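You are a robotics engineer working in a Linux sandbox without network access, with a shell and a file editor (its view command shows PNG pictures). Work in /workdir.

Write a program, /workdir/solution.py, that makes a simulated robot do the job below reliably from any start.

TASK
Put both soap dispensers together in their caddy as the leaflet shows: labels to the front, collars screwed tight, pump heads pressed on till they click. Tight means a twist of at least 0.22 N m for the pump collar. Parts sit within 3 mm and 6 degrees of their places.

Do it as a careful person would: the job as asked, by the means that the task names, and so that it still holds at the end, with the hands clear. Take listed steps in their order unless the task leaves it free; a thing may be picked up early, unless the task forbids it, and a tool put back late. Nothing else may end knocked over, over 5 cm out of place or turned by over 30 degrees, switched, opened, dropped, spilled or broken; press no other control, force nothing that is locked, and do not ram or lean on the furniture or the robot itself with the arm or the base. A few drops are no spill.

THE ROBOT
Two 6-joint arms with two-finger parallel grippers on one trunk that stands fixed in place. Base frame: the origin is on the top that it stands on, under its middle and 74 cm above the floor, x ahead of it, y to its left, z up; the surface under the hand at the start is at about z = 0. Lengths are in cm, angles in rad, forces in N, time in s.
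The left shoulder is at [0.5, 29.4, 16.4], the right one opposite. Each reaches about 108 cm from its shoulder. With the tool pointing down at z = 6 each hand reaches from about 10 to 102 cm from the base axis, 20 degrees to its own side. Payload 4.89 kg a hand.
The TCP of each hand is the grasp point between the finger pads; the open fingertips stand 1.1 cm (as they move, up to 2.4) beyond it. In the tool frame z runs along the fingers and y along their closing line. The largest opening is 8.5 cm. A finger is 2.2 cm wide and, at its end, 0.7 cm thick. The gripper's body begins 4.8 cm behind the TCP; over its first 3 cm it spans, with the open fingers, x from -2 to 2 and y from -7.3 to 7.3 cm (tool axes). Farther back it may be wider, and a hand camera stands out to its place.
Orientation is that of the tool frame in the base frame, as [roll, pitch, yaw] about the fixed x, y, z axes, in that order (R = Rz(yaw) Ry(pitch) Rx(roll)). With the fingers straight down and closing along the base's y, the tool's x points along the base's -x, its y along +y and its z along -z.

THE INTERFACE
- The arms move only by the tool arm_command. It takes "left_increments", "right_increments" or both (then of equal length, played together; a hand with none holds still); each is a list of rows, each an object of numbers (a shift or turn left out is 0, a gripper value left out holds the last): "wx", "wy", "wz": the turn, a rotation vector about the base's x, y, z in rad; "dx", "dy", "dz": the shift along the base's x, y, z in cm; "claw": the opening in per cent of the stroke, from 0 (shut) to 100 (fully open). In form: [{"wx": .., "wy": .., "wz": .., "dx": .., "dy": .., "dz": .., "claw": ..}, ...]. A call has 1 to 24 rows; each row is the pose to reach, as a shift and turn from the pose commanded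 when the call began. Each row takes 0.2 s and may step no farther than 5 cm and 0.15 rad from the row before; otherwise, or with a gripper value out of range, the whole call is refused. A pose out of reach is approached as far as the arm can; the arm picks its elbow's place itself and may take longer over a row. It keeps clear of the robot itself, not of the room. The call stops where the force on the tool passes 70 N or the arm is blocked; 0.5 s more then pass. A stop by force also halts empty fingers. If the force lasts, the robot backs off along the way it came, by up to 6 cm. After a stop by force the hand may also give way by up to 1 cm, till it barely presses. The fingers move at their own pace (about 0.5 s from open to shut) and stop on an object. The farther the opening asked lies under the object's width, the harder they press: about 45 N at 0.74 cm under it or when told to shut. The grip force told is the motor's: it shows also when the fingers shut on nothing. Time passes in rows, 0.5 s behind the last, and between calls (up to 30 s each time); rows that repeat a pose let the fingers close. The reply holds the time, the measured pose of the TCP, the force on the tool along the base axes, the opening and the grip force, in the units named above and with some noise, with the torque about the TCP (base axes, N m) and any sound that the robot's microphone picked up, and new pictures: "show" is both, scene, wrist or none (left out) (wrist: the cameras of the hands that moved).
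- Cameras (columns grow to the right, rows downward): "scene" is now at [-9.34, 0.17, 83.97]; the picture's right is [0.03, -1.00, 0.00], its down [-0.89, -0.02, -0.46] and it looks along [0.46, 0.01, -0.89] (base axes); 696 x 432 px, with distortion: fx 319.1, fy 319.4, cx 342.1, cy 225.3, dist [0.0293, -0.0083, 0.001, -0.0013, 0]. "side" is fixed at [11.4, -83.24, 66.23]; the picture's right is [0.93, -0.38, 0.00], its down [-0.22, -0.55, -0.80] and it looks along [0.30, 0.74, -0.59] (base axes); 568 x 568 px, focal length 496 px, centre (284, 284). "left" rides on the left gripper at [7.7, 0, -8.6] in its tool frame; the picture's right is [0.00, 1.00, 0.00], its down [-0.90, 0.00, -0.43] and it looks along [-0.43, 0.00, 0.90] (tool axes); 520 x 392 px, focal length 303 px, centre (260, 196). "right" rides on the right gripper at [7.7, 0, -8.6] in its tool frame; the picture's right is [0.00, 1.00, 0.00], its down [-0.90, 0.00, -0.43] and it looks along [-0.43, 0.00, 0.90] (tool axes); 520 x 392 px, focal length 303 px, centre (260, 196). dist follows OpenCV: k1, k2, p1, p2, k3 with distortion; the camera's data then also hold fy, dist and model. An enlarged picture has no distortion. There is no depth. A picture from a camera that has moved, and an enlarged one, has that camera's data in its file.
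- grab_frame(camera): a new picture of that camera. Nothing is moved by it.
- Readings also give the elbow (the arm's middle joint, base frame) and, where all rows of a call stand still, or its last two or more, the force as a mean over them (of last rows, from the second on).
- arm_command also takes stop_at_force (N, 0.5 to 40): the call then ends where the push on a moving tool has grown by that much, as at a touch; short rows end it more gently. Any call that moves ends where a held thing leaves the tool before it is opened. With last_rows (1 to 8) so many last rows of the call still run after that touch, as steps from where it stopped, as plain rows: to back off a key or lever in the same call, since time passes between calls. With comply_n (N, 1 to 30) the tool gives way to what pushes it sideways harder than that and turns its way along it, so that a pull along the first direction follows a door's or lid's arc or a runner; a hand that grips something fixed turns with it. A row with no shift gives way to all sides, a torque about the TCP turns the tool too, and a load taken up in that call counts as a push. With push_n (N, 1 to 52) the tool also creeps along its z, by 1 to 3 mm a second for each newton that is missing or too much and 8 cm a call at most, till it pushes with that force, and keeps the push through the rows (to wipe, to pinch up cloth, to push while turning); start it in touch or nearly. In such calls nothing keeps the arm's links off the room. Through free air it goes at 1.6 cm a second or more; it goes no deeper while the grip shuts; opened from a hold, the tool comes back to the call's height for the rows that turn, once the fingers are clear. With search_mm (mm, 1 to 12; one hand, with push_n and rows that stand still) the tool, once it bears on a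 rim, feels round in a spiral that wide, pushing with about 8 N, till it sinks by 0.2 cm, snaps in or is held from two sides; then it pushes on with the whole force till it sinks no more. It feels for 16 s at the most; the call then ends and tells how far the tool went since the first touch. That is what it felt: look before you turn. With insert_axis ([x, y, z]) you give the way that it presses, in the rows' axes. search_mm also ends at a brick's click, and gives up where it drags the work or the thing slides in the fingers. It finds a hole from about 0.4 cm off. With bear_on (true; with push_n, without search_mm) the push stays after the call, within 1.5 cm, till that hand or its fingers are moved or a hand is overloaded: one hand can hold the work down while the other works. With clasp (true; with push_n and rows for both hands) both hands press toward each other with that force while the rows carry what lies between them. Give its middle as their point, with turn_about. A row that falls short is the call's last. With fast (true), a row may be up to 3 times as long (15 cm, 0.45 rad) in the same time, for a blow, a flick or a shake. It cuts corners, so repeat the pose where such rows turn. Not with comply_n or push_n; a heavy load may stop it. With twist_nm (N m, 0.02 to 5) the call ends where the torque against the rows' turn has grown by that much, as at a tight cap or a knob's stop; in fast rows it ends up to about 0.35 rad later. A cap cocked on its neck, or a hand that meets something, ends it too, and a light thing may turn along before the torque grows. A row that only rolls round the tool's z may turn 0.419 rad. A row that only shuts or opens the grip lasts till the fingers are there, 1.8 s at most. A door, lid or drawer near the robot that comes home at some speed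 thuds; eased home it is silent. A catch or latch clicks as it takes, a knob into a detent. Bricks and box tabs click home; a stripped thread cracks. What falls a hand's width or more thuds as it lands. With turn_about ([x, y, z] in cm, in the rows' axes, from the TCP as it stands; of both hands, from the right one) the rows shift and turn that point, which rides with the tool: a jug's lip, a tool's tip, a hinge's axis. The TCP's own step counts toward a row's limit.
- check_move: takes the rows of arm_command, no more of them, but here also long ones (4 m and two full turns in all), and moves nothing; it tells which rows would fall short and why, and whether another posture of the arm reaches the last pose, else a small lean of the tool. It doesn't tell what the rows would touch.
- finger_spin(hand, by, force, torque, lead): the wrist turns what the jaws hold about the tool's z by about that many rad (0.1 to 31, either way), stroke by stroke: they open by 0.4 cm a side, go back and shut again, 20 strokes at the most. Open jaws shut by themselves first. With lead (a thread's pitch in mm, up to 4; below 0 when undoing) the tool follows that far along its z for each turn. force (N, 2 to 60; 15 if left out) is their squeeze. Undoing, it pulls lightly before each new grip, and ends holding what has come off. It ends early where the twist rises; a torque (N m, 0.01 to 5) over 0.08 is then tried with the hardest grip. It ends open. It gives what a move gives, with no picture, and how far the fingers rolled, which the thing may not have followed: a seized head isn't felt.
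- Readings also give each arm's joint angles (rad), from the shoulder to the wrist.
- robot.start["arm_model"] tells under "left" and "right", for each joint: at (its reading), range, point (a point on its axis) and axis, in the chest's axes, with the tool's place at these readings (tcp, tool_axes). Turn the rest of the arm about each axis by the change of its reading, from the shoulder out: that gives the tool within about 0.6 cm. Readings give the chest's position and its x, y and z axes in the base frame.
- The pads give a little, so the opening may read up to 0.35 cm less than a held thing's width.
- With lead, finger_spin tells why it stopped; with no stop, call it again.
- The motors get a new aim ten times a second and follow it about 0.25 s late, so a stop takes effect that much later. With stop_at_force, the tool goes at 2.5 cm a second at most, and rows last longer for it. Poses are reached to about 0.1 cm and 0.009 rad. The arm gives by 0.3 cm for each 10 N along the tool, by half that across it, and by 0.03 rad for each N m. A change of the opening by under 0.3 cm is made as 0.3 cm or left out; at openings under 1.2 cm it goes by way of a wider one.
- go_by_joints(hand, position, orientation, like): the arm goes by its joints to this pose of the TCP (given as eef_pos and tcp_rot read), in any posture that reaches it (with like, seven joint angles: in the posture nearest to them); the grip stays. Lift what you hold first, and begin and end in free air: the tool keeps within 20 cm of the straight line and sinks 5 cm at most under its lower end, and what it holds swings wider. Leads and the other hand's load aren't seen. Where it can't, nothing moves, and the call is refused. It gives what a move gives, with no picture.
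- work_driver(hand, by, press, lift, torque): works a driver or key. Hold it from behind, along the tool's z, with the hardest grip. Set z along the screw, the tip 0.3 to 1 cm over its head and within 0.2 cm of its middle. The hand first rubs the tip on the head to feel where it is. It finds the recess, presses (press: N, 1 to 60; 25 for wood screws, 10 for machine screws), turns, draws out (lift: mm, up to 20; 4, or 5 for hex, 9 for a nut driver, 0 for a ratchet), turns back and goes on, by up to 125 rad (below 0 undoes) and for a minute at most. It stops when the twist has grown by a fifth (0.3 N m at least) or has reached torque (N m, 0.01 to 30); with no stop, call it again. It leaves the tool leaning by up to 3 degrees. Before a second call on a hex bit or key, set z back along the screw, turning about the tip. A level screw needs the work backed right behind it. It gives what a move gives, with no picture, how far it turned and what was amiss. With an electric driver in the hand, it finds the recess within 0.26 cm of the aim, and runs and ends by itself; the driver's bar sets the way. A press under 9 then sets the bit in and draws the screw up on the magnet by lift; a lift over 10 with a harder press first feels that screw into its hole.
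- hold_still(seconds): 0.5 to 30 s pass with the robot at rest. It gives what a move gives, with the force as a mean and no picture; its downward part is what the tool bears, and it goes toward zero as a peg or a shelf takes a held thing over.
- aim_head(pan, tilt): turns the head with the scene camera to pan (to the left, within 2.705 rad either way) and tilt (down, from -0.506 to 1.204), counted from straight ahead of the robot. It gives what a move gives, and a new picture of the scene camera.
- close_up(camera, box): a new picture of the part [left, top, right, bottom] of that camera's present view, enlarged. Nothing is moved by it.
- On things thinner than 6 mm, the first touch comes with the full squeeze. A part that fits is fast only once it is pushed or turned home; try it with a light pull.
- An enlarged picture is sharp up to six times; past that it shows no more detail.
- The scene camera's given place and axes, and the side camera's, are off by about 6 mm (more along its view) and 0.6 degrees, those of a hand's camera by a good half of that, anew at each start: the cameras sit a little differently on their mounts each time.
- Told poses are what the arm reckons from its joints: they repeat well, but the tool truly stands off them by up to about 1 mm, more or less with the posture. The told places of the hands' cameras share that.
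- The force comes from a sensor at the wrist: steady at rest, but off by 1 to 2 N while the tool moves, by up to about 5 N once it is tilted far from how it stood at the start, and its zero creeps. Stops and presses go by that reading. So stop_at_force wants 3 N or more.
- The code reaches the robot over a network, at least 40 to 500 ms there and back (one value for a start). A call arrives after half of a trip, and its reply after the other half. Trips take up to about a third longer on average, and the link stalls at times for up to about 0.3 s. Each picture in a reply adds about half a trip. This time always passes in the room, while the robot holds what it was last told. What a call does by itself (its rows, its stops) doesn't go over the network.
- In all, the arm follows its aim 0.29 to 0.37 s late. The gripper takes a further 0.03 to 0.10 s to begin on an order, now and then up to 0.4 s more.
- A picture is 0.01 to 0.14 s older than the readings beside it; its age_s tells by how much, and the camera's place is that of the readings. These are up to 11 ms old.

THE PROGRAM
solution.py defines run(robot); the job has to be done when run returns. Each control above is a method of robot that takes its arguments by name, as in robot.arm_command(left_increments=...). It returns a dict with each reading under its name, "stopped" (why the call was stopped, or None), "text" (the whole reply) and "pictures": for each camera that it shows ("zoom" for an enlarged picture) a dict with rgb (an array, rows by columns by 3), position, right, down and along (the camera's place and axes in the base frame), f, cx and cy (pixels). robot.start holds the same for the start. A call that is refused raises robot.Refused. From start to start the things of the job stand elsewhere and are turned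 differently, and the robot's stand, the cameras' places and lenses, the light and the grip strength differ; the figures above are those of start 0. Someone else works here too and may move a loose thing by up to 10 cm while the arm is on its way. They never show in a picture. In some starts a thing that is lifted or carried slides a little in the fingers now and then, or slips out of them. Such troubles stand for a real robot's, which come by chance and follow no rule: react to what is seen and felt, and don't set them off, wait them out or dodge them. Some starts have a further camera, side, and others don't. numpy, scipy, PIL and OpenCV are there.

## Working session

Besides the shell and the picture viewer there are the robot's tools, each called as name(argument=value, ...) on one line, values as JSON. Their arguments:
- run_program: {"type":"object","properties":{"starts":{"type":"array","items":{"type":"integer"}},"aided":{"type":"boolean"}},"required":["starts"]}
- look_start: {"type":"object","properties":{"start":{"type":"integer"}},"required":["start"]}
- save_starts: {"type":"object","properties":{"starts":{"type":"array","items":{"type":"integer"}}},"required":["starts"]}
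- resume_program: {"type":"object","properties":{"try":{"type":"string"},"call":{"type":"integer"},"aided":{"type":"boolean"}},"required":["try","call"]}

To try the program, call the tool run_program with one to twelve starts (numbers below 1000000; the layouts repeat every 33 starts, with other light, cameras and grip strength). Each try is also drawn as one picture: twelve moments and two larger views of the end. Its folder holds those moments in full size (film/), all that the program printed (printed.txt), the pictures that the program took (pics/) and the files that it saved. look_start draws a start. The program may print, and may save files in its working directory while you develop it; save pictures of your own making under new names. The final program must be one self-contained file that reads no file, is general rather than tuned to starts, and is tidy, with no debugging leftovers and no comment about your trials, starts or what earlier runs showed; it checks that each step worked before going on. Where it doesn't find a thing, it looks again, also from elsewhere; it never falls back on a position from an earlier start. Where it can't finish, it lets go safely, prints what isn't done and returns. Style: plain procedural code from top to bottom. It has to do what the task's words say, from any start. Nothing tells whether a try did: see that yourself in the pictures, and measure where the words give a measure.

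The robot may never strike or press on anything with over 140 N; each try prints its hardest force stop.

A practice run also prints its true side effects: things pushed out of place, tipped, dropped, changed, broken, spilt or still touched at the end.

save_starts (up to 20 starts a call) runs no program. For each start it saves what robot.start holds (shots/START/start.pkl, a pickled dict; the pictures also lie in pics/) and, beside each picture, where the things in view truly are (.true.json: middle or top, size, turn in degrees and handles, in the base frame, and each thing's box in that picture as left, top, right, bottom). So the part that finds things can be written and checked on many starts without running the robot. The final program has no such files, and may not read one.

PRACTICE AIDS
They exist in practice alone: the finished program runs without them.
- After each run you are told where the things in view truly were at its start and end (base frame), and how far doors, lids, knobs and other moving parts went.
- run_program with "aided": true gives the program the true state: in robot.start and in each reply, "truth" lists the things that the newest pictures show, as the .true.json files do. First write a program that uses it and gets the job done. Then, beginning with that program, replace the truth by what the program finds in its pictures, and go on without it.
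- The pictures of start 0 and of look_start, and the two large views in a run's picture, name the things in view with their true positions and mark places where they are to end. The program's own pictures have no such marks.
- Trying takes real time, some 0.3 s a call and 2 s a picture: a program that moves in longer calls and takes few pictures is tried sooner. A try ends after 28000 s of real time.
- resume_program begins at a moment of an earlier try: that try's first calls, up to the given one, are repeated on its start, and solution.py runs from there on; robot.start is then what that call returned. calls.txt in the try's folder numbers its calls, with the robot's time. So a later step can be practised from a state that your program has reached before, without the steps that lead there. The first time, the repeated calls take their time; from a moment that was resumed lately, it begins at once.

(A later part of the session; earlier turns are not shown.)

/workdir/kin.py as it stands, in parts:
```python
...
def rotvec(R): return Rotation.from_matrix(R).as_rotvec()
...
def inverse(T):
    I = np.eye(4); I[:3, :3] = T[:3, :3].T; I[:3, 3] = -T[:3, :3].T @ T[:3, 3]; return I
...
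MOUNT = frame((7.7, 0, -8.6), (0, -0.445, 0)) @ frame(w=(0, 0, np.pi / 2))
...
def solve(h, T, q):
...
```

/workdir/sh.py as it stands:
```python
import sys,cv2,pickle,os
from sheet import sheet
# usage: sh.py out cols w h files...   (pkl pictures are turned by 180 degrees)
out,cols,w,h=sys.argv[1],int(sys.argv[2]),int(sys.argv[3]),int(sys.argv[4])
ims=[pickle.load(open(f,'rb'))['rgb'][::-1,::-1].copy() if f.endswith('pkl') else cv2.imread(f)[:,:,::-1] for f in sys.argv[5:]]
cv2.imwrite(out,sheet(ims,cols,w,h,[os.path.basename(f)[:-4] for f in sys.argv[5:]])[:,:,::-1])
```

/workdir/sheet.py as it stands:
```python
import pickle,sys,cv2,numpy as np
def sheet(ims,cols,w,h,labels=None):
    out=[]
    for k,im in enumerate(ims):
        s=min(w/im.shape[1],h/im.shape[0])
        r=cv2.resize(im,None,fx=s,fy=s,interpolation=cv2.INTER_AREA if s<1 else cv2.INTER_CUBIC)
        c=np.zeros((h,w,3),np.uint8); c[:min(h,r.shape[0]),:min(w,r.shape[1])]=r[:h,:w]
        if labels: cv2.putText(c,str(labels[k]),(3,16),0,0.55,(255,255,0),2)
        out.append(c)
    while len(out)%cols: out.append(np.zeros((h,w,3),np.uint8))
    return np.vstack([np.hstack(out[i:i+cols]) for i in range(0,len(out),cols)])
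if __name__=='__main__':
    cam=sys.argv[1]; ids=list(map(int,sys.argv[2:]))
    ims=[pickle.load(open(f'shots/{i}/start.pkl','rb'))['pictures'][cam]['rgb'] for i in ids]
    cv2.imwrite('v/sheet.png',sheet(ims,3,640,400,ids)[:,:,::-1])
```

View /workdir/v/a.png

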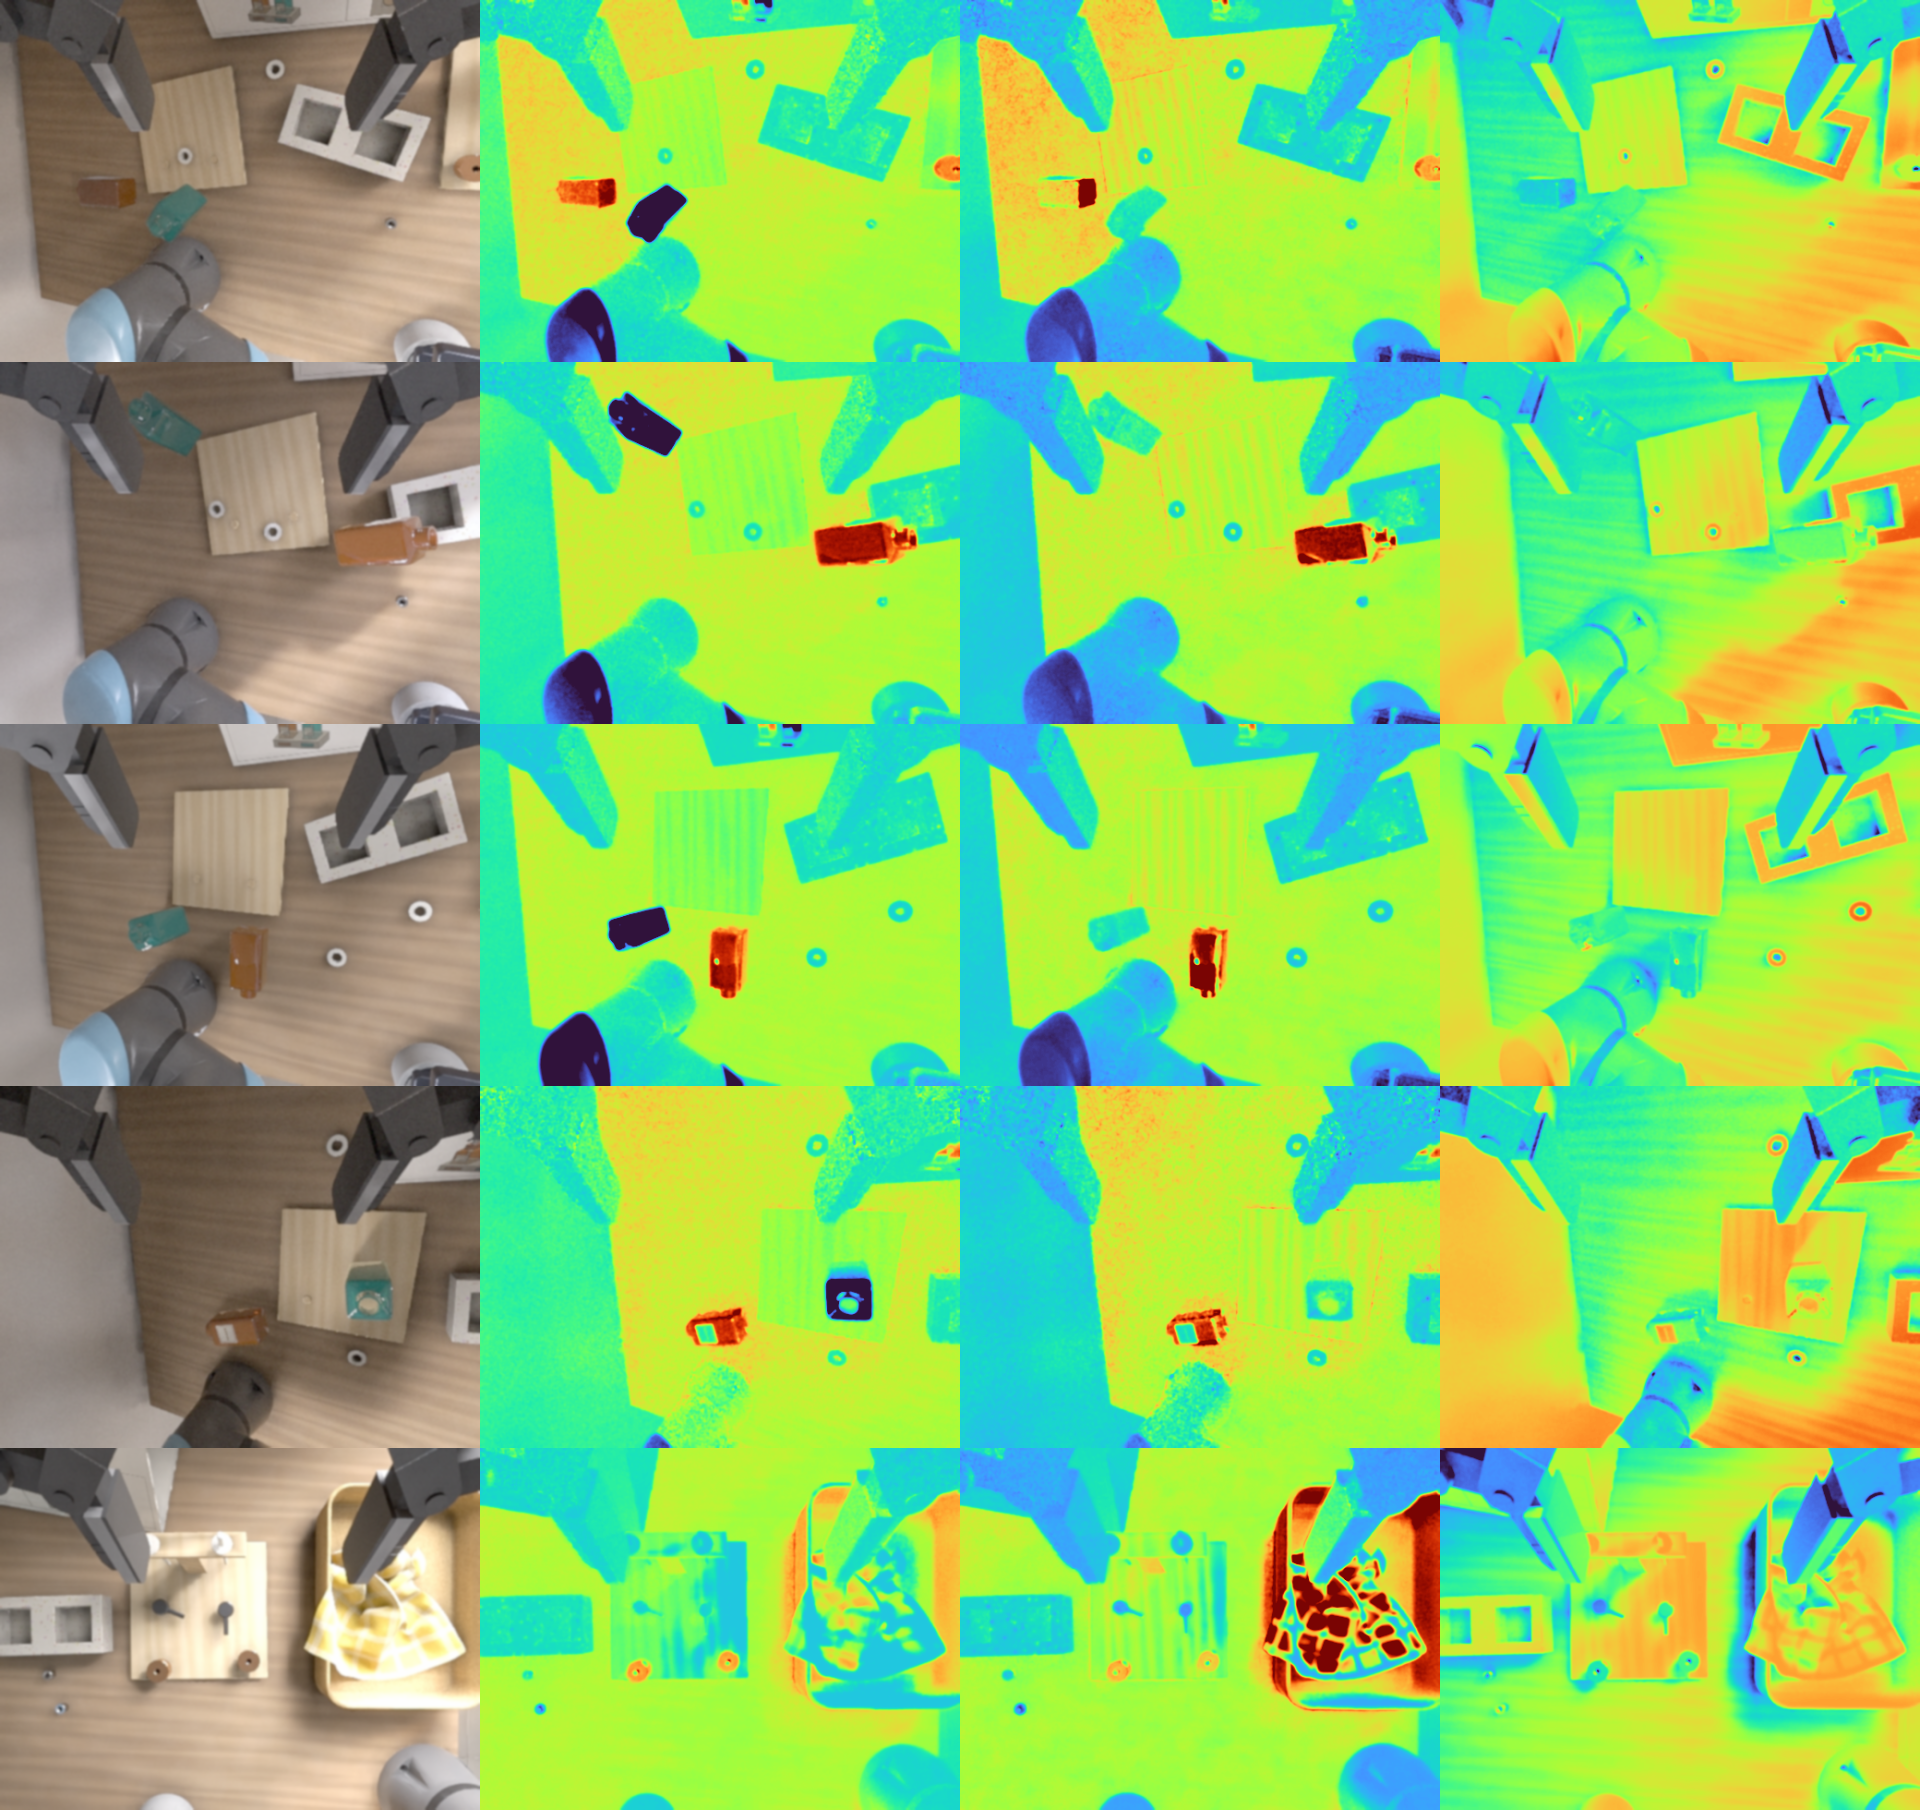

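```bash
mkdir -p /workdir/src && cd /workdir && python - <<'EOF'
from kin import *
import glob
for f in ['s_left_0','k_left_1','k_left_2','f_right','c_bottle_1_0']:
    p=pickle.load(open(f'runs/013_start137/{f}.pkl','rb'))
    C=np.eye(4); C[:3,:3]=np.array([p['right'],p['down'],p['along']]).T; C[:3,3]=p['position']
    M=inverse(p['tool'])@C; E=inverse(MOUNT)@M
    print(f,p['f'],p['cx'],p['cy'],p['position'],p['along'],E[:3,3].round(3),rotvec(E[:3,:3]).round(4),p.get('age_s'))
print(p.keys()); print(p['truth'][:2])
E=[]
for f in glob.glob('runs/013_start1*/[kc]_*.pkl'):
    p=pickle.load(open(f,'rb'))
    C=np.eye(4); C[:3,:3]=np.array([p['right'],p['down'],p['along']]).T; C[:3,3]=p['position']
    M=inverse(p['tool'])@C; E.append(np.r_[M[:3,3],rotvec((inverse(MOUNT)@M)[:3,:3])])
E=np.array(E); print(E.mean(0).round(4),E.std(0).round(4))
EOF
python sh.py v/a.png 4 480 362 runs/013_start141/c_bottle_1_[01].pkl runs/013_start140/c_bottle_[01]_[01].pkl runs/013_start132/c_bottle_*.pkl runs/005_start1/c3_neck.pkl runs/005_start1/c3_seal.pkl 2>&1 | tail -1; ls runs/013_start141 runs/013_start140 | grep bottle; ls runs/007_start1 runs/008_start1 runs/009_start1 | grep pkl | tr '\n' ' '
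```

```text
s_left_0 302.6 260.0 196.0 [47.92 21.9  45.99] [-0.2634  0.3849 -0.8846] [-0.098 -0.079  0.037] [-0.0001 -0.0001  0.0011] 0.016
k_left_1 575.8 261.0 302.6 [25.14 13.46 30.66] [ 0.4314 -0.0022 -0.9022] [-0.046 -0.059 -0.033] [-0.003  -0.0011  0.0008] 0.02
k_left_2 573.0 260.0 303.0 [32.88  5.79 30.58] [-0.0018  0.4293 -0.9032] [ 0.101 -0.013  0.005] [ 0.0013 -0.0023  0.0019] 0.021
f_right 828.1 260.0 -47.6 [25.21 13.43 34.59] [ 0.4355  0.0055 -0.9002] [0.071 0.04  0.035] [ 0.0004 -0.002   0.001 ] 0.029
c_bottle_1_0 749.3 257.5 198.5 [29.7  48.21 34.73] [-0.2289  0.2852 -0.9307] [-0.108 -0.053 -0.001] [-0.0006  0.0025  0.0014] 0.037
dict_keys(['position', 'right', 'down', 'along', 'f', 'cx', 'cy', 'age_s', 'rgb', 'hand', 'tool', 'gap', 'q', 'truth'])
[{'name': 'soap caddy', 'centre': [32.9, 13.5, 1.8], 'size': [18.0, 8.8, 3.6], 'yaw': -108.0, 'tilt': 0, 'foot_top_z': [0.0, 3.6]}, {'name': 'hand soap bottle', 'centre': [21.8, 58.2, 2.7], 'size': [5.4, 5.4, 11.3], 'yaw': 91.0, 'tilt': 90, 'foot_top_z': [0.0, 5.4]}]
[ 7.6966e+00  1.0000e-03 -8.5827e+00  0.0000e+00  4.0000e-04  3.0000e-04] [0.0475 0.0544 0.0267 0.0014 0.0014 0.001 ]
c_bottle_1_0.pkl
c_bottle_1_1.pkl
c_bottle_5_0.pkl
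c_bottle_5_1.pkl
c_bottle_1_0.pkl
c_bottle_1_1.pkl
c_bottle_5_0.pkl
c_bottle_5_1.pkl
a35_body.pkl a35_neck.pkl a35_necktop.pkl a83_body.pkl a83_neck.pkl a83_necktop.pkl b_done.pkl b_finger.pkl b_grip.pkl b_hover.pkl b_over.pkl b_overh.pkl b_push.pkl b_touch.pkl c_done.pkl c_grip.pkl c_over.pkl c_side.pkl c_top.pkl c_touch.pkl d_grip.pkl d_over.pkl d_touch.pkl d_grip.pkl d_over.pkl d_spun.pkl d_touch.pkl 
```

View /workdir/v/a.png

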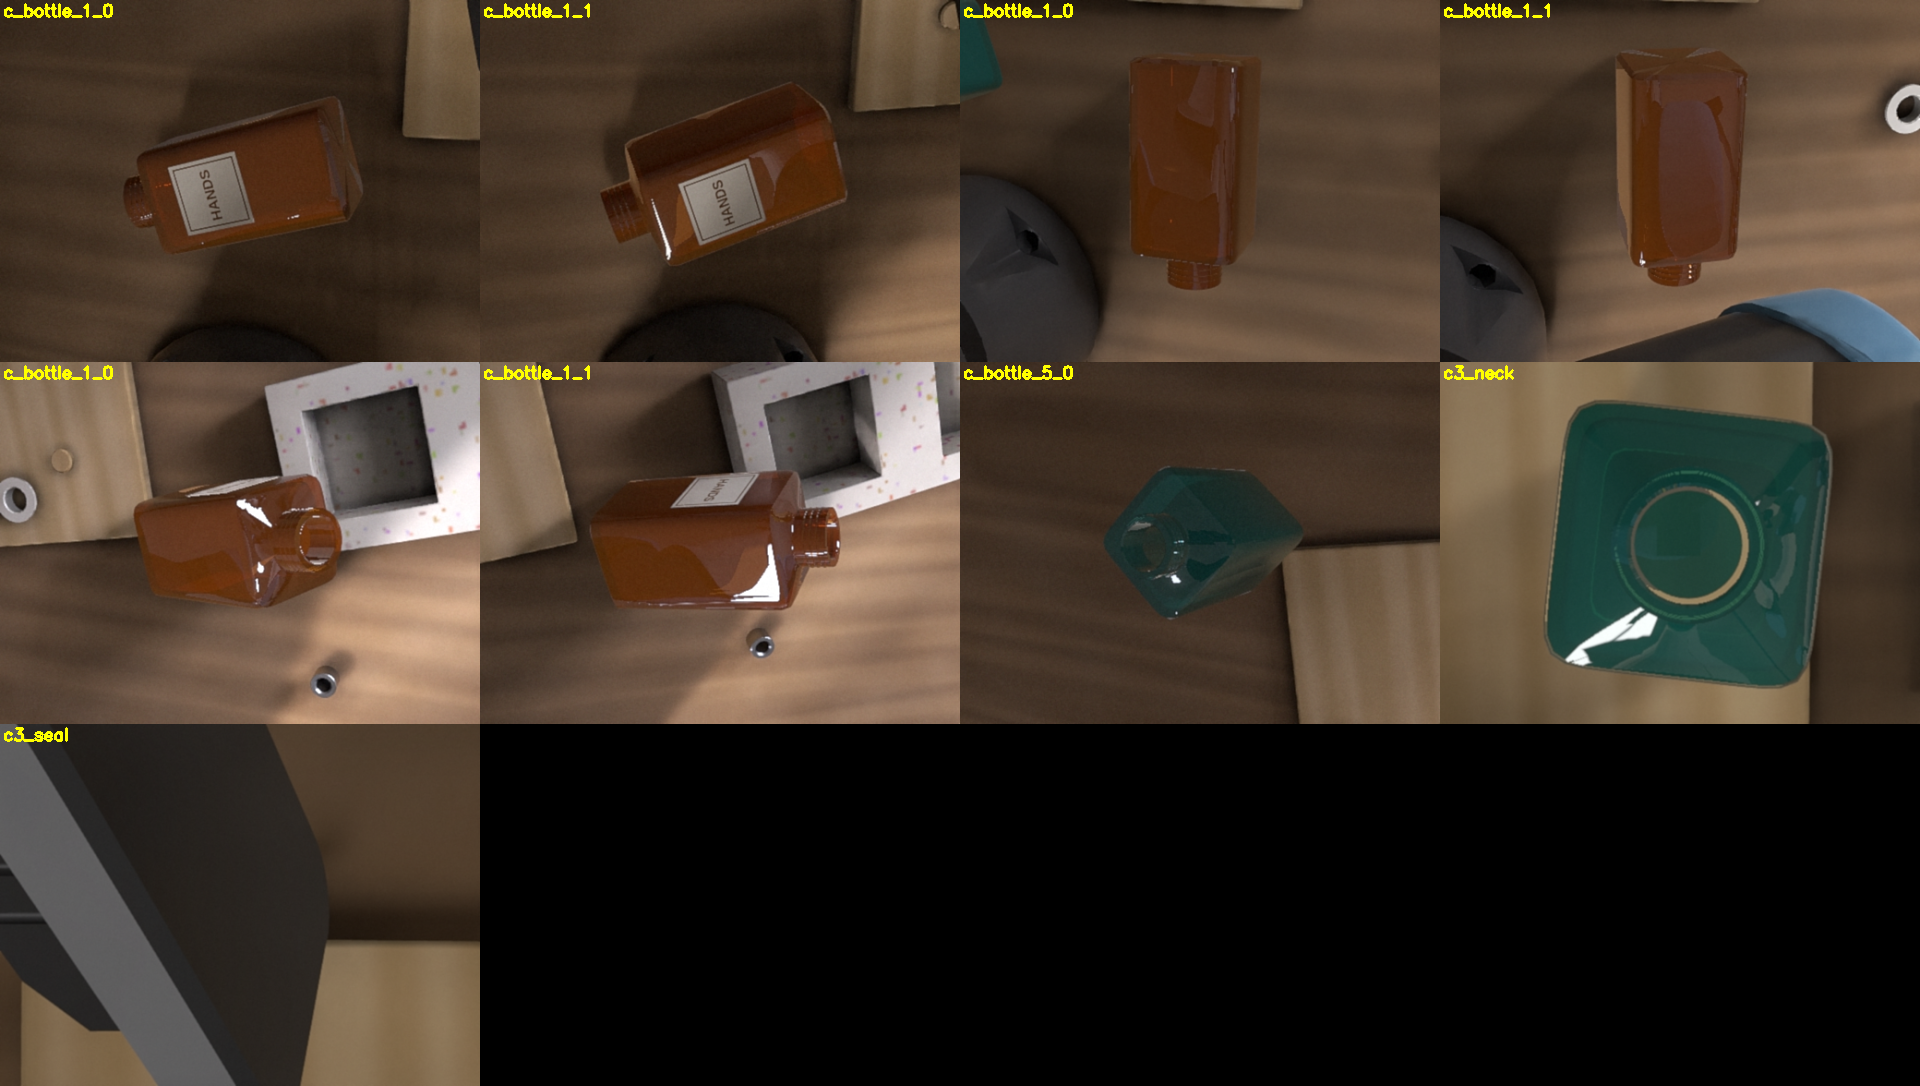

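```bash
cd /workdir
cat > src/a_geometry.py <<'EOF'
import functools
import itertools
from types import SimpleNamespace

import cv2
import numpy as np
from scipy.spatial import ConvexHull
from scipy.spatial.transform import Rotation

HANDS = ('left', 'right')
X, Y, Z = np.eye(3)
S = SimpleNamespace()                   # the robot, its last reply and all that is known of the bench


# ---------------------------------------------------------------- frames

def unit(v):
    v = np.asarray(v, float)
    return v / (np.linalg.norm(v, axis=-1, keepdims=True) + 1e-12)


def frame(place=(0, 0, 0), turn=(0, 0, 0)):
    T = np.eye(4)
    T[:3, :3] = cv2.Rodrigues(np.asarray(turn, float))[0]
    T[:3, 3] = place
    return T


def turned(axis, degrees):
    return frame(turn=axis * np.radians(degrees))


def turn_of(T):
    return Rotation.from_matrix(T[:3, :3]).as_rotvec()


def inverse(T):
    back = np.eye(4)
    back[:3, :3] = T[:3, :3].T
    back[:3, 3] = -T[:3, 3] @ T[:3, :3]
    return back


def apply(T, points):
    return np.asarray(points, float) @ T[:3, :3].T + T[:3, 3]


def nudged(T, shift, turn, pivot):
    """T turned about the pivot and then shifted, all in the outer frame."""
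    return frame(pivot + shift, turn) @ frame(-pivot) @ T


def angle_between(a, b):
    return np.degrees(np.arccos(np.clip(unit(a) @ unit(b), -1, 1)))


def gap_between(A, B):
    return np.linalg.norm(A[:3, 3] - B[:3, 3])


def yaw_of(T):
    return np.degrees(np.arctan2(T[1, 0], T[0, 0]))


def aligning(a, b):
    """The shortest turn that takes the direction a to b."""
    return unit(np.cross(a, b)) * np.radians(angle_between(a, b))


def spread(reach, step):
    return np.linspace(-reach, reach, 2 * int(round(reach / step)) + 1)


def grid(*axes):
    return np.stack(np.meshgrid(*axes, indexing='ij'), -1).reshape(-1, len(axes)).astype(float)


# ---------------------------------------------------------------- shapes
# A shape is a set of convex solids. Its z is its upright axis, its x its front, its origin under its foot.

def ring(z, radius, half_x=0, half_y=0, sides=40):
    """A circle, or with half_x and half_y a rectangle of those half sizes with corners of that radius."""
    a = (np.arange(sides) + 0.5) * 2 * np.pi / sides
    core = np.maximum([half_x - radius, half_y - radius], 0)
    round_part = np.c_[np.cos(a), np.sin(a)]
    return np.c_[np.sign(round_part) * core + radius * round_part, np.full(sides, z)]


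def lathe(*profile, sides=40):
    return np.vstack([ring(*step, sides=sides) for step in profile])


def oblong(z, half_x, half_y, x=0, y=0):
    return np.array([(x + i * half_x, y + j * half_y, z) for i, j in ((1, 1), (-1, 1), (-1, -1), (1, -1))])


def planes_of(points):
    return np.unique(ConvexHull(points).equations.round(5), axis=0)


def edges_of(points, bend):
    """Rows of start, end, the normals of both faces and whether the edge shows from any side."""
    hull = ConvexHull(points)
    normals = hull.equations[:, :3]
    rows = []
    for i, k in itertools.product(range(len(normals)), range(3)):
        j = hull.neighbors[i, k]
        if i < j and normals[i] @ normals[j] < 0.99999:
            a, b = hull.points[np.delete(hull.simplices[i], k)]
            rows.append(np.r_[a, b, normals[i], normals[j], angle_between(normals[i], normals[j]) > bend])
    return rows


def make_shape(solids, lines=(), plain=(), bend=25, tint=(0, 0, 0), spacing=0.15):
    """lines: (closed path, normal of its face). plain: solids whose edges aren't looked for.
    tint: weights of log brightness, log red/green and log green/blue that tell the thing from wood."""
    rows = [row for points in solids for row in edges_of(points, bend)]
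    rows += [np.r_[a, b, normal, normal, 1] for path, normal in lines for a, b in zip(path, np.roll(path, 1, 0))]
    samples = []
    for row in rows:
        span = row[3:6] - row[:3]
        count = max(1, int(round(np.linalg.norm(span) / spacing)))
        samples += [np.r_[row[:3] + span * (i + 0.5) / count, unit(span), row[6:], np.linalg.norm(span) / count]
                    for i in range(count)]
    samples = np.reshape(samples, (-1, 14))
    solids = [np.asarray(points, float) for points in (*solids, *plain)]
    corners = np.vstack(solids)
    middle = (corners.min(0) + corners.max(0)) / 2
    return SimpleNamespace(solids=solids, planes=[planes_of(points) for points in solids], corners=corners, middle=middle,
                           radius=np.linalg.norm(corners - middle, axis=1).max(), height=corners[:, 2].max(),
                           point=samples[:, :3], tangent=samples[:, 3:6], side_a=samples[:, 6:9], side_b=samples[:, 9:12],
                           sharp=samples[:, 12] > 0, length=samples[:, 13], tint=np.array(tint, 'f4'))


GREY, DARK, WHITE = (0, -1.8, -1.8), (-0.5, -1.0, -1.0), (0.4, -1.5, -1.5)
AMBER, GREEN, PALE = (0, 4, 0), (0, -1.6, 0), (2, 0, 0)
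POCKETS = {'amber bottle': -4.6, 'green bottle': 4.6}
CADDY_FLOOR, CADDY_TOP, BOARD_TOP = 0.8, 3.6, 1.0
LABEL = np.array([(2.7, y, z) for y, z in ((1.9, 4.2), (1.9, 8.0), (-1.9, 8.0), (-1.9, 4.2))])
RACK_PLACES = [(-7.5, -4.5, 1.4), (-7.5, 4.5, 1.4)]
BOTTLE = [np.vstack([lathe((0, 0.6, 2.45, 2.45), (0.3, 0.75, 2.7, 2.7), (8.7, 0.75, 2.7, 2.7), (9.1, 0.65, 2.5, 2.5), sides=16),
                     ring(9.7, 1.4)]), lathe((9.5, 1.4), (11.3, 1.4))]
MOUTH = [(ring(11.3, 1.4), Z), (ring(11.3, 1.1), Z)]
SHAPES = {
    'caddy': make_shape([], [(oblong(CADDY_TOP, 4.4, 9), Z)] + [(oblong(CADDY_TOP, 2.78, 2.78, y=y), Z) for y in POCKETS.values()],
                        [grid((-4.4, 4.4), (-9, 9), (0, CADDY_TOP))], spacing=0.4),
    'bottle board': make_shape([grid((-10, 10), (-10, 10), (0, BOARD_TOP))], tint=PALE, spacing=1),
    'pump board': make_shape([grid((-11, 11), (-11, 11), (0, BOARD_TOP)), grid((-8.7, -6.3), (-7, 7), (10.6, 11.4))],
                             plain=[grid((-8.5, -6.5), (-1.5, 1.5), (BOARD_TOP, 10.6))], tint=PALE, spacing=1),
    'leaflet': make_shape([[(x - back, y, z) for x, z in ((9.65, 0), (-3.8, 26.5)) for y in (-21, 21) for back in (0, 0.4)]],
                          plain=[[(x, y, z) for x, z in ((9, 0), (-9.65, 0), (-2.5, 23)) for y in (-17, 17)]], tint=GREY, spacing=1.5),
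    'basket': make_shape([], [(ring(6.5, 3, 16, 11.5, 16), Z), (ring(6.5, 2.3, 15.3, 10.8, 16), Z)],
                         [lathe((0, 3, 16, 11.5), (6.5, 3, 16, 11.5), sides=16)], spacing=1.5),
    'amber bottle': make_shape(BOTTLE, MOUTH, bend=180, tint=AMBER, spacing=0.4),
    'green bottle': make_shape(BOTTLE, MOUTH, bend=180, tint=GREEN, spacing=0.4),
    'seal': make_shape([lathe((0.6, 1.35), (0.8, 1.35)), lathe((0, 1.05), (0.6, 1.05))],
                       [(ring(0.8, 0.775), Z), (ring(0, 0.775), -Z)], tint=WHITE),
    'insert': make_shape([lathe((10.2, 0.4), (13.3, 0.4), (13.4, 0.3), sides=24), lathe((10, 1.3), (10.2, 1.3)),
                          lathe((6.5, 0.225), (7.3, 0.675), (10, 0.675), sides=24), lathe((0, 0.225), (6.5, 0.225), sides=16)], tint=WHITE),
    'collar': make_shape([lathe((0, 1.75), (1.9, 1.75), (2, 1.65))], [(ring(2, 0.45), Z), (ring(0, 1.45), -Z)], tint=AMBER),
    'sleeve': make_shape([lathe((0, 0.7), (1.2, 0.7))], [(ring(1.2, 0.45), Z), (ring(0, 0.45), -Z)], tint=GREY, spacing=0.1),
    'head': make_shape([lathe((1, 1.3), (2, 1.3), (2.2, 1.1)), lathe((0, 0.75), (1, 0.75)), grid((1, 4), (-0.4, 0.4), (1.3, 1.95))], tint=DARK),
}


def fingertip(gap):
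    """How far the fingertips stand beyond the TCP at that opening."""
    return np.sqrt(5.71 ** 2 - (gap / 2 - 0.49) ** 2) - 3.25


@functools.lru_cache(None)
def gripper_shape(gap):
    """The fingers and the palm in the tool frame, as far as the hand camera can see them."""
    tip, y = fingertip(gap), gap / 2
    finger = [grid((-1.1, 1.1), (y, y + 0.7), (tip - 3.75, tip)), grid((-0.8, 0.8), (y + 0.7, y + 1.35), (tip - 3.75, tip - 0.5)),
              np.array([(x, *p) for x in (-1.8, 1.8) for p in ((y + 0.2, tip - 3.6), (y + 3.1, tip - 4.2), (7, -8), (1, -8))])]
    return make_shape([], plain=finger + [points * (1, -1, 1) for points in finger] + [grid((-2, 2), (-3, 3), (-10, -4.8))])


def make_thing(kind, pose):
    return SimpleNamespace(kind=kind, shape=SHAPES[kind], pose=pose, score=0.0)


def middle_of(thing):
    return apply(thing.pose, thing.shape.middle)


def tilt_of(pose):
    return angle_between(pose[:3, 2], Z)


def screened(points, eye, shape):
    """Which points the shape hides from the eye, all in the shape's frame."""
    hidden = np.zeros(len(points), bool)
    for planes in shape.planes:
        start = points @ planes[:, :3].T + planes[:, 3] + 0.03
        slope = (eye - points) @ planes[:, :3].T + 1e-9
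        crossing = -start / slope
        hidden |= np.where(slope < 0, crossing, 0).max(1).clip(0) < np.where(slope > 0, crossing, 1).min(1).clip(None, 1)
    return hidden


def blocked(points, eye, things):
    """Which points any of the things hides from the eye."""
    hidden = np.zeros(len(points), bool)
    for thing in things:
        toward, rays = middle_of(thing) - eye, points - eye
        nearest = rays * np.clip(rays @ toward / (rays ** 2).sum(1), 0, 1)[:, None]
        near = np.linalg.norm(nearest - toward, axis=1) < thing.shape.radius
        if near.any():
            back = inverse(thing.pose)
            hidden[near] |= screened(apply(back, points[near]), apply(back, eye), thing.shape)
    return hidden


def outline(shape, pose, eye, others=()):
    """Points on the edges that the eye sees, with their directions, lengths and, on the silhouette, outward normals."""
    local_eye = apply(inverse(pose), eye)
    ray = local_eye - shape.point
    a, b = (ray * shape.side_a).sum(1) > 0, (ray * shape.side_b).sum(1) > 0
    seen = np.flatnonzero(np.where(shape.sharp, a | b, a != b))
    seen = seen[~screened(shape.point[seen], local_eye, shape)]
    outward = unit(np.cross(shape.tangent[seen], ray[seen]))
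    outward *= np.sign((outward * (shape.side_a + shape.side_b)[seen]).sum(1))[:, None]
    beside = shape.point[seen] + 0.15 * outward - unit(ray[seen]) * 2 * shape.radius
    outward[(a == b)[seen] | screened(beside, local_eye, shape)] = 0
    points = apply(pose, shape.point[seen])
    free = ~blocked(points, eye, others)
    R = pose[:3, :3].T
    return points[free], shape.tangent[seen][free] @ R, shape.length[seen][free], outward[free] @ R, shape.length[seen].sum()

EOF
cat > src/b_vision.py <<'EOF'

# ---------------------------------------------------------------- pictures

def camera_pose(picture):
    pose = frame(picture['position'])
    axes = np.array([picture['right'], picture['down'], picture['along']], float).T
    pose[:3, :3] = Rotation.from_matrix(axes).as_matrix()
    return pose


def make_view(hand, picture, gap):
    """A picture with its colour and edge maps. Edges are kept as doubled-angle vectors."""
    smooth = cv2.GaussianBlur(picture['rgb'].astype('f4'), (0, 0), 1.0)
    level = cv2.GaussianBlur(smooth, (0, 0), 4) + 10
    gx, gy = (cv2.Sobel(smooth, -1, *order, scale=1 / 8) / level for order in ((1, 0), (0, 1)))
    edges = np.dstack([(gx * gx - gy * gy).sum(2), (2 * gx * gy).sum(2)])
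    r, g, b = np.moveaxis(np.log(smooth + 6), 2, 0)
    told = camera_pose(picture)
    fingers = SimpleNamespace(shape=gripper_shape(round(gap, 1)), pose=told @ inverse(S.mount[hand]))
    return SimpleNamespace(hand=hand, told=told, f=picture['f'], centre=np.array([picture['cx'], picture['cy']]) - 0.5,
                           size=np.array(smooth.shape[1::-1]), colour=np.dstack([(r + g + b) / 3, r - g, g - b]), edges=edges,
                           fingers=fingers, maps={}, rgb=picture['rgb'])


def eye_pose(view):
    return view.told @ S.correction[view.hand]


def project(view, points):
    local = apply(inverse(eye_pose(view)), points)
    return local[..., :2] / np.maximum(local[..., 2:], 0.1) * view.f + view.centre


def pixels_per_cm(view, point):
    return view.f / max(apply(inverse(eye_pose(view)), point)[2], 1.0)


def in_picture(view, pixels, border=3):
    return ((pixels > border) & (pixels < view.size - 1 - border)).all(-1)


def sample(image, pixels):
    pixels = np.atleast_2d(pixels)
    return cv2.remap(image, pixels.reshape(-1, *pixels.shape[-2:]).astype('f4'), None, cv2.INTER_LINEAR,
                     borderMode=cv2.BORDER_REPLICATE).reshape(pixels.shape[:-1] + image.shape[2:])


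def saturated(power):
    return power / (power + 0.04 ** 2)


def across(edges, normals):
    """How strongly the sampled edge vectors run across the normals."""
    x, y = normals[..., 0], normals[..., 1]
    return edges[..., 0] * (x * x - y * y) + edges[..., 1] * 2 * x * y


def blurred_edges(view, blur):
    """Edges thinned to lines, then spread so that a clear one gives about 1 within the blur (pixels)."""
    if 'thin' not in view.maps:
        power = np.linalg.norm(view.edges, axis=2)
        angle = np.arctan2(view.edges[..., 1], view.edges[..., 0]) / 2
        here, step = np.dstack(np.meshgrid(*map(np.arange, view.size))), np.dstack([np.cos(angle), np.sin(angle)])
        crest = (power >= sample(power, here + step)) & (power > sample(power, here - step))
        view.maps['thin'] = view.edges * (crest * saturated(power) / (power + 1e-12))[..., None]
    blur = 1.3 ** round(np.log(max(blur, 0.8)) / np.log(1.3))
    if blur not in view.maps:
        view.maps[blur] = cv2.GaussianBlur(view.maps['thin'], (0, 0), blur) * np.float32(2.5 * blur)
    return view.maps[blur]


def cover(view, things, margin=4):
    """A mask that is 0 where the fingers or the things are in the picture and 1 elsewhere."""
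    mask = np.ones(view.size[::-1], 'f4')
    for thing in (view.fingers, *things):
        for points in thing.shape.solids:
            corners = project(view, apply(thing.pose, points)).clip(-9000, 9000).astype('i4')
            cv2.fillConvexPoly(mask, cv2.convexHull(corners), 0)
    mask[[0, -1]] = mask[:, [0, -1]] = 0
    return cv2.erode(mask, np.ones((2 * margin + 1,) * 2, 'u1'))


# ---------------------------------------------------------------- matching shapes to pictures

def rate(shape, pose, shifts, views, blur, others=(), wide=False):
    """How well the shape's edges and colour show in the views, for each shift of the pose: 0 (not) to 1.
    wide: the shifts span the bench, so only the edges that are seen from above count."""
    total, weight, most = np.zeros(len(shifts)), np.zeros(len(shifts)), 0
    for view in views:
        eye, middle = eye_pose(view)[:3, 3], apply(pose, shape.middle)
        if wide:
            points, tangents, lengths, outward, whole = outline(shape, pose, middle + (-20, 0, 200))
        elif in_picture(view, project(view, middle), -shape.radius * pixels_per_cm(view, middle)):
            points, tangents, lengths, outward, whole = outline(shape, pose, eye, [view.fingers, *others])
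        else:
            continue
        if len(points) < 4:
            continue
        pick = np.searchsorted(np.cumsum(lengths), (np.arange(60) + 0.5) / 60 * lengths.sum())
        back = inverse(eye_pose(view))
        local = (apply(back, points[pick]) + (shifts @ back[:3, :3].T)[:, None]).astype('f4')
        rays = local[..., :2] / np.maximum(local[..., 2:], 1)
        pixels = rays * np.float32(view.f) + view.centre.astype('f4')
        along = (tangents[pick] @ back[:3, :3].T).astype('f4')
        normals = (along[:, :2] - rays * along[:, 2:])[..., ::-1] * np.float32([1, -1])
        scale = pixels_per_cm(view, middle)
        value = (across(sample(blurred_edges(view, blur * scale), pixels), normals) / (normals ** 2).sum(2)).clip(0, 1)
        rim = outward[pick].any(1)
        if shape.tint.any() and rim.any():
            out = (outward[pick][rim] @ back[:3, :3].T).astype('f4')
            out = (out[:, :2] - rays[:, rim] * out[:, 2:]) * np.float32(max(1.5, (blur + 0.03 * shape.radius) * scale))
            tinted = view.colour @ shape.tint
            contrast = sample(tinted, pixels[:, rim] - out) - sample(tinted, pixels[:, rim] + out)
            value[:, rim] = (value[:, rim] + contrast.clip(-1, 1)) / 2
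        if wide and 'open' not in view.maps:
            view.maps['open'] = cover(view, [])
        shown = (sample(view.maps['open'], pixels) if wide else in_picture(view, pixels)) * (lengths.sum() / whole / 60)
        total += (value * shown).sum(1) * scale
        weight += shown.sum(1) * scale
        most = max(most, scale)
    return total / (weight + 0.25 * most + 1e-9)


def measure(thing, view, reach, others):
    """For each edge point: the point, the gradient of its pixel offset by its place, the offset to the nearest edge, a weight."""
    pose = eye_pose(view)
    points, tangents, lengths, outward, whole = outline(thing.shape, thing.pose, pose[:3, 3], [view.fingers, *others])
    inside = in_picture(view, project(view, points))
    points, tangents, lengths = points[inside], tangents[inside], lengths[inside]
    if len(points) < 4:
        return np.zeros((0, 3)), np.zeros((0, 3)), np.zeros(0), np.zeros(0)
    pixels = project(view, points)
    along = (project(view, points + 0.01 * tangents) - pixels) * 100
    normals = unit(along)[:, ::-1] * (1, -1)
    sigma = max(1.2, reach * pixels_per_cm(view, points.mean(0)))
    steps = spread(2.5 * sigma + 1.5, 1)
    line = pixels[:, None] + steps[:, None] * normals[:, None]
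    edges = sum(sample(view.edges, line + k * unit(along)[:, None]) for k in (-1.5, 0, 1.5)) / 3
    strength = np.sqrt(across(edges, normals[:, None]).clip(0))
    before, at, after = strength[:, :-2], strength[:, 1:-1], strength[:, 2:]
    offsets = steps[1:-1] + ((after - before) / (2 * np.maximum(2 * at - before - after, 1e-9))).clip(-1, 1) * (steps[1] - steps[0])
    merit = ((at >= before) & (at > after)) * saturated(at ** 2) * np.exp(-0.5 * (offsets / sigma) ** 2)
    best = np.arange(len(points)), merit.argmax(1)
    local = apply(inverse(pose), points)
    slopes = np.c_[normals, -(normals * local[:, :2]).sum(1) / local[:, 2]] * (view.f / local[:, 2:]) @ pose[:3, :3].T
    span = lengths * np.linalg.norm(along, axis=1)
    return points, slopes, offsets[best], merit[best] * span / (span.sum() / 40 + 6) / sigma ** 2


def fit(thing, views, give, reach, others=(), axes=np.eye(3)):
    """Moves the thing onto its edges. give: how far it may shift (cm) and turn (rad) along each of the axes."""
    prior, moved = np.diag(1 / np.square(give)), np.zeros(6)
    for step in np.r_[reach * 0.7 ** np.arange(8), 0, 0, 0]:
        pivot = middle_of(thing)
        normal, pull = prior.copy(), -prior @ moved
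        for view in views:
            points, slopes, offsets, weights = measure(thing, view, step, others)
            J = np.c_[slopes @ axes, np.cross(points - pivot, slopes) @ axes]
            normal += J.T * weights @ J
            pull += J.T * weights @ offsets
        change = np.linalg.solve(normal, pull)
        moved += change
        thing.pose = nudged(thing.pose, axes @ change[:3], axes @ change[3:], pivot)
    thing.score = rate(thing.shape, thing.pose, np.zeros((1, 3)), views, 0.03, others)[0]
    return thing.score


def calibrate(hand, caddy, views, others):
    """Finds how the camera sits on the hand, together with the caddy's place, from views at several wrist angles."""
    prior = np.diag(1 / np.square([1, 1, 0.02, 0.001, 0.001, 0.1] + [0.4] * 3 + [0.008] * 3))
    moved = np.zeros(12)
    for step in np.r_[0.4 * 0.75 ** np.arange(10), 0, 0, 0]:
        pivot = middle_of(caddy)
        normal, pull = prior.copy(), -prior @ moved
        for view in views:
            points, slopes, offsets, weights = measure(caddy, view, step, others)
            R, eye = eye_pose(view)[:3, :3], eye_pose(view)[:3, 3]
            J = np.c_[slopes, np.cross(points - pivot, slopes), -slopes @ R, -np.cross(points - eye, slopes) @ R]
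            normal += J.T * weights @ J
            pull += J.T * weights @ offsets
        change = np.linalg.solve(normal, pull)
        moved += change
        caddy.pose = nudged(caddy.pose, change[:3], change[3:6], pivot)
        S.correction[hand] = S.correction[hand] @ frame(change[6:9], change[9:])
    return min(rate(caddy.shape, caddy.pose, np.zeros((1, 3)), [view], 0.03, others)[0] for view in views)

EOF
cat > dev.py <<'EOF'
import glob,pickle,time,sys,os
for _f in sorted(glob.glob('/workdir/src/[a-y]_*.py')): exec(compile(open(_f).read(),_f,'exec'))
from sheet import sheet
np.set_printoptions(precision=3,suppress=True,linewidth=200)
M0=frame((7.7,0,-8.6),(0,-0.4446,0))@turned(Z,90)
def reset():
    S.mount={h:M0 for h in HANDS}; S.correction={h:np.eye(4) for h in HANDS}; S.things=[]
def load(d,pat):
    out=[]
    for f in sorted(glob.glob(f'{d}/{pat}.pkl')):
        p=pickle.load(open(f,'rb')); v=make_view(p['hand'],p,p['gap']); v.name=os.path.basename(f)[:-4]; v.truth=p.get('truth'); out.append(v)
    return out
NAMES={'soap caddy':'caddy','hand soap bottle':'amber bottle','dish soap bottle':'green bottle','neck seal':'seal','pump insert':'insert','pump collar':'collar','stem sleeve':'sleeve','pump head':'head','linen basket':'basket','leaflet':'leaflet','bottle board':'bottle board','pump board':'pump board'}
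def from_truth(t):
    k=NAMES.get(t['name'])
    if k is None: return None
    T=turned(Z,t['yaw']-90); T[:3,3]=t['centre']-T[:3,:3]@SHAPES[k].middle
    if k in('caddy','leaflet','basket','bottle board','pump board'): T[2,3]=0
    elif not t['tilt']: T[2,3]=t['foot_top_z'][0]
    th=make_thing(k,T); th.tilt=t['tilt']; th.centre=np.array(t['centre']); return th
def truth(d): return [from_truth(t) for t in pickle.load(open(d+'/truth.p','rb')).values()]
def draw(view,things,k=1,gamma=0.7,crop=None,others=()):
    im=cv2.resize((255*(view.rgb/255.)**gamma).astype('u1'),None,fx=k,fy=k,interpolation=cv2.INTER_CUBIC)
    for t in things:
        if t is None: continue
        P,T,L,O,w=outline(t.shape,t.pose,eye_pose(view)[:3,3],[view.fingers,*others])
        for (u,v),o in zip((project(view,P)+.5)*k-.5,O):
            if 0<=u<im.shape[1]-1 and 0<=v<im.shape[0]-1: im[int(round(v)),int(round(u))]=(0,255,0) if o.any() else (255,0,255); im[int(round(v)),int(round(u))+1 if u<im.shape[1]-2 else 0]=im[int(round(v)),int(round(u))]
    if crop is not None:
        c=(project(view,crop[0])+.5)*k; r=int(crop[1]*pixels_per_cm(view,crop[0])*k/2); im=cv2.getRectSubPix(im,(2*r,2*r),(float(round(c[0]))-.5,float(round(c[1]))-.5))
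    return im[::-1,::-1].copy()
def show(ims,cols,w,h,labels=None,name='a'): cv2.imwrite(f'/workdir/v/{name}.png',sheet(ims,cols,w,h,labels)[:,:,::-1])
DIRS=sorted(glob.glob('/workdir/runs/013_start*'))
def calib(d):
    reset(); f=d+'/corr.p'
    if os.path.exists(f): S.correction=pickle.load(open(f,'rb'))
EOF
cat > t_cal.py <<'EOF'
from dev import *
ims=[]
for d in DIRS:
    reset(); T=truth(d); c0=[t for t in T if t and t.kind=='caddy'][0]
    for h in HANDS:
        V=load(d,f'k_{h}_*'); c=make_thing('caddy',c0.pose.copy()); t0=time.time()
        s=calibrate(h,c,V,[])
        res=[]
        for v in V:
            P,G,o,w=measure(c,v,0,[]); res.append(np.sqrt((w*o*o).sum()/w.sum()))
        print(d[-3:],h[0],'%.2f'%s,S.correction[h][:3,3],np.degrees(turn_of(S.correction[h])),'caddy',c.pose[:3,3]-c0.pose[:3,3],np.degrees(turn_of(c.pose@inverse(c0.pose))),np.round(res,2),'%.1fs'%(time.time()-t0))
        if h=='left' and len(ims)<4: ims+=[draw(V[1],[c],2),draw(V[2],[c],2)]
    pickle.dump(S.correction,open(d+'/corr.p','wb'))
show(ims,2,900,680)
EOF
python t_cal.py
```

```text
132 l 0.51 [ 0.011 -0.06   0.056] [0.137 0.058 0.02 ] caddy [-0.082 -0.031  0.   ] [-0.003 -0.002 -0.905] [0.4  0.4  0.47 0.44] 0.4s
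132 r 0.55 [ 0.189  0.059 -0.539] [-0.78  -0.157 -0.089] caddy [-0.153  0.056 -0.001] [-0.004  0.001 -0.552] [0.36 0.37 0.41 0.41] 0.5s
133 l 0.55 [0.182 0.042 0.455] [-0.309 -0.512 -0.279] caddy [-0.039 -0.089  0.001] [0.002 0.006 0.246] [0.39 0.48 0.38 0.47] 0.5s
133 r 0.45 [-0.083 -0.325  0.801] [-0.031 -0.251 -0.095] caddy [ 0.032 -0.06   0.002] [0.001 0.006 0.187] [0.7  0.73 0.59 0.67] 0.5s
134 l 0.55 [-0.044 -0.039  1.037] [-0.042 -0.301 -0.134] caddy [ 0.014 -0.125  0.002] [-0.007  0.001  0.164] [0.42 0.54 0.39 0.42] 0.4s
134 r 0.55 [-0.056 -0.206  0.628] [-0.162  0.003  0.027] caddy [0.024 0.004 0.002] [-0.005  0.001  0.522] [0.4  0.42 0.41 0.43] 0.5s
135 l 0.53 [ 0.161 -0.126  0.153] [0.037 0.145 0.065] caddy [-0.049  0.112  0.   ] [0.006 0.001 0.016] [0.47 0.54 0.45 0.51] 0.5s
135 r 0.55 [ 0.071  0.167 -0.812] [-0.255  0.318  0.139] caddy [-0.024 -0.065 -0.002] [ 0.003  0.003 -0.295] [0.42 0.42 0.45 0.47] 0.5s
136 l 0.55 [-0.153  0.116 -0.364] [0.358 0.148 0.108] caddy [ 0.032  0.12  -0.001] [-0.008 -0.003  0.452] [0.4  0.47 0.32 0.4 ] 0.5s
136 r 0.53 [0.175 0.152 0.187] [ 0.001 -0.453 -0.254] caddy [0.03  0.043 0.   ] [-0.005 -0.003  0.412] [0.46 0.46 0.32 0.37] 0.5s
137 l 0.58 [ 0.375 -0.235 -0.204] [-0.323  0.179 -0.003] caddy [-0.057 -0.076 -0.   ] [-0.001 -0.002  0.329] [0.3  0.39 0.33 0.48] 0.5s
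137 r 0.59 [ 0.179  0.108 -0.804] [-0.115  0.259  0.109] caddy [ 0.069 -0.021 -0.002] [ 0.    -0.001  0.604] [0.28 0.29 0.37 0.48] 0.6s
138 l 0.51 [-0.053 -0.079  0.45 ] [ 0.236 -0.525 -0.258] caddy [0.021 0.102 0.001] [-0.003  0.001 -0.177] [0.45 0.46 0.59 0.52] 0.5s
138 r 0.56 [-0.091  0.09  -0.237] [-0.274 -0.203 -0.044] caddy [-0.019 -0.024 -0.001] [-0.002  0.    -0.421] [0.35 0.41 0.44 0.42] 0.5s
139 l 0.54 [ 0.058  0.086 -0.14 ] [-0.311  0.183  0.065] caddy [-0.146  0.018 -0.   ] [ 0.002 -0.001 -0.114] [0.4  0.44 0.5  0.5 ] 0.4s
139 r 0.54 [-0.074 -0.341  0.558] [-0.089 -0.024  0.009] caddy [-0.071  0.028  0.002] [ 0.006 -0.006  0.387] [0.41 0.49 0.48 0.49] 0.4s
140 l 0.61 [-0.087 -0.283  0.186] [ 0.09  -0.137 -0.042] caddy [-0.084 -0.044  0.001] [-0.     0.002 -0.459] [0.32 0.36 0.36 0.35] 0.4s
140 r 0.61 [ 0.147 -0.171  0.15 ] [ 0.213 -0.042 -0.07 ] caddy [-0.026  0.024  0.001] [ 0.001  0.    -0.703] [0.34 0.39 0.36 0.37] 0.4s
141 l 0.52 [-0.14   0.337 -0.194] [ 0.49  -0.077  0.01 ] caddy [ 0.025  0.154 -0.001] [ 0.002 -0.006 -0.551] [0.39 0.47 0.49 0.52] 0.5s
141 r 0.52 [-0.158  0.031  0.135] [-0.144 -0.033  0.001] caddy [-0.019  0.048  0.   ] [ 0.002 -0.005 -0.696] [0.36 0.41 0.5  0.49] 0.5s
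142 l 0.49 [ 0.014  0.268 -0.231] [ 0.099 -0.069 -0.031] caddy [-0.068 -0.141 -0.001] [0.001 0.004 0.382] [0.6  0.63 0.51 0.62] 0.5s
142 r 0.51 [-0.356  0.186 -0.28 ] [ 0.06  -0.266 -0.051] caddy [ 0.003  0.044 -0.001] [0.006 0.005 0.262] [0.6  0.65 0.55 0.69] 0.5s
143 l 0.45 [ 0.176 -0.121 -0.59 ] [-0.021 -0.122 -0.083] caddy [ 0.013 -0.072 -0.001] [0.    0.005 0.236] [0.7  0.74 0.57 0.69] 0.5s
143 r 0.54 [ 0.286  0.11  -0.085] [-0.063 -0.085 -0.113] caddy [ 0.046 -0.028 -0.   ] [0.002 0.005 0.004] [0.51 0.57 0.41 0.48] 0.5s
```

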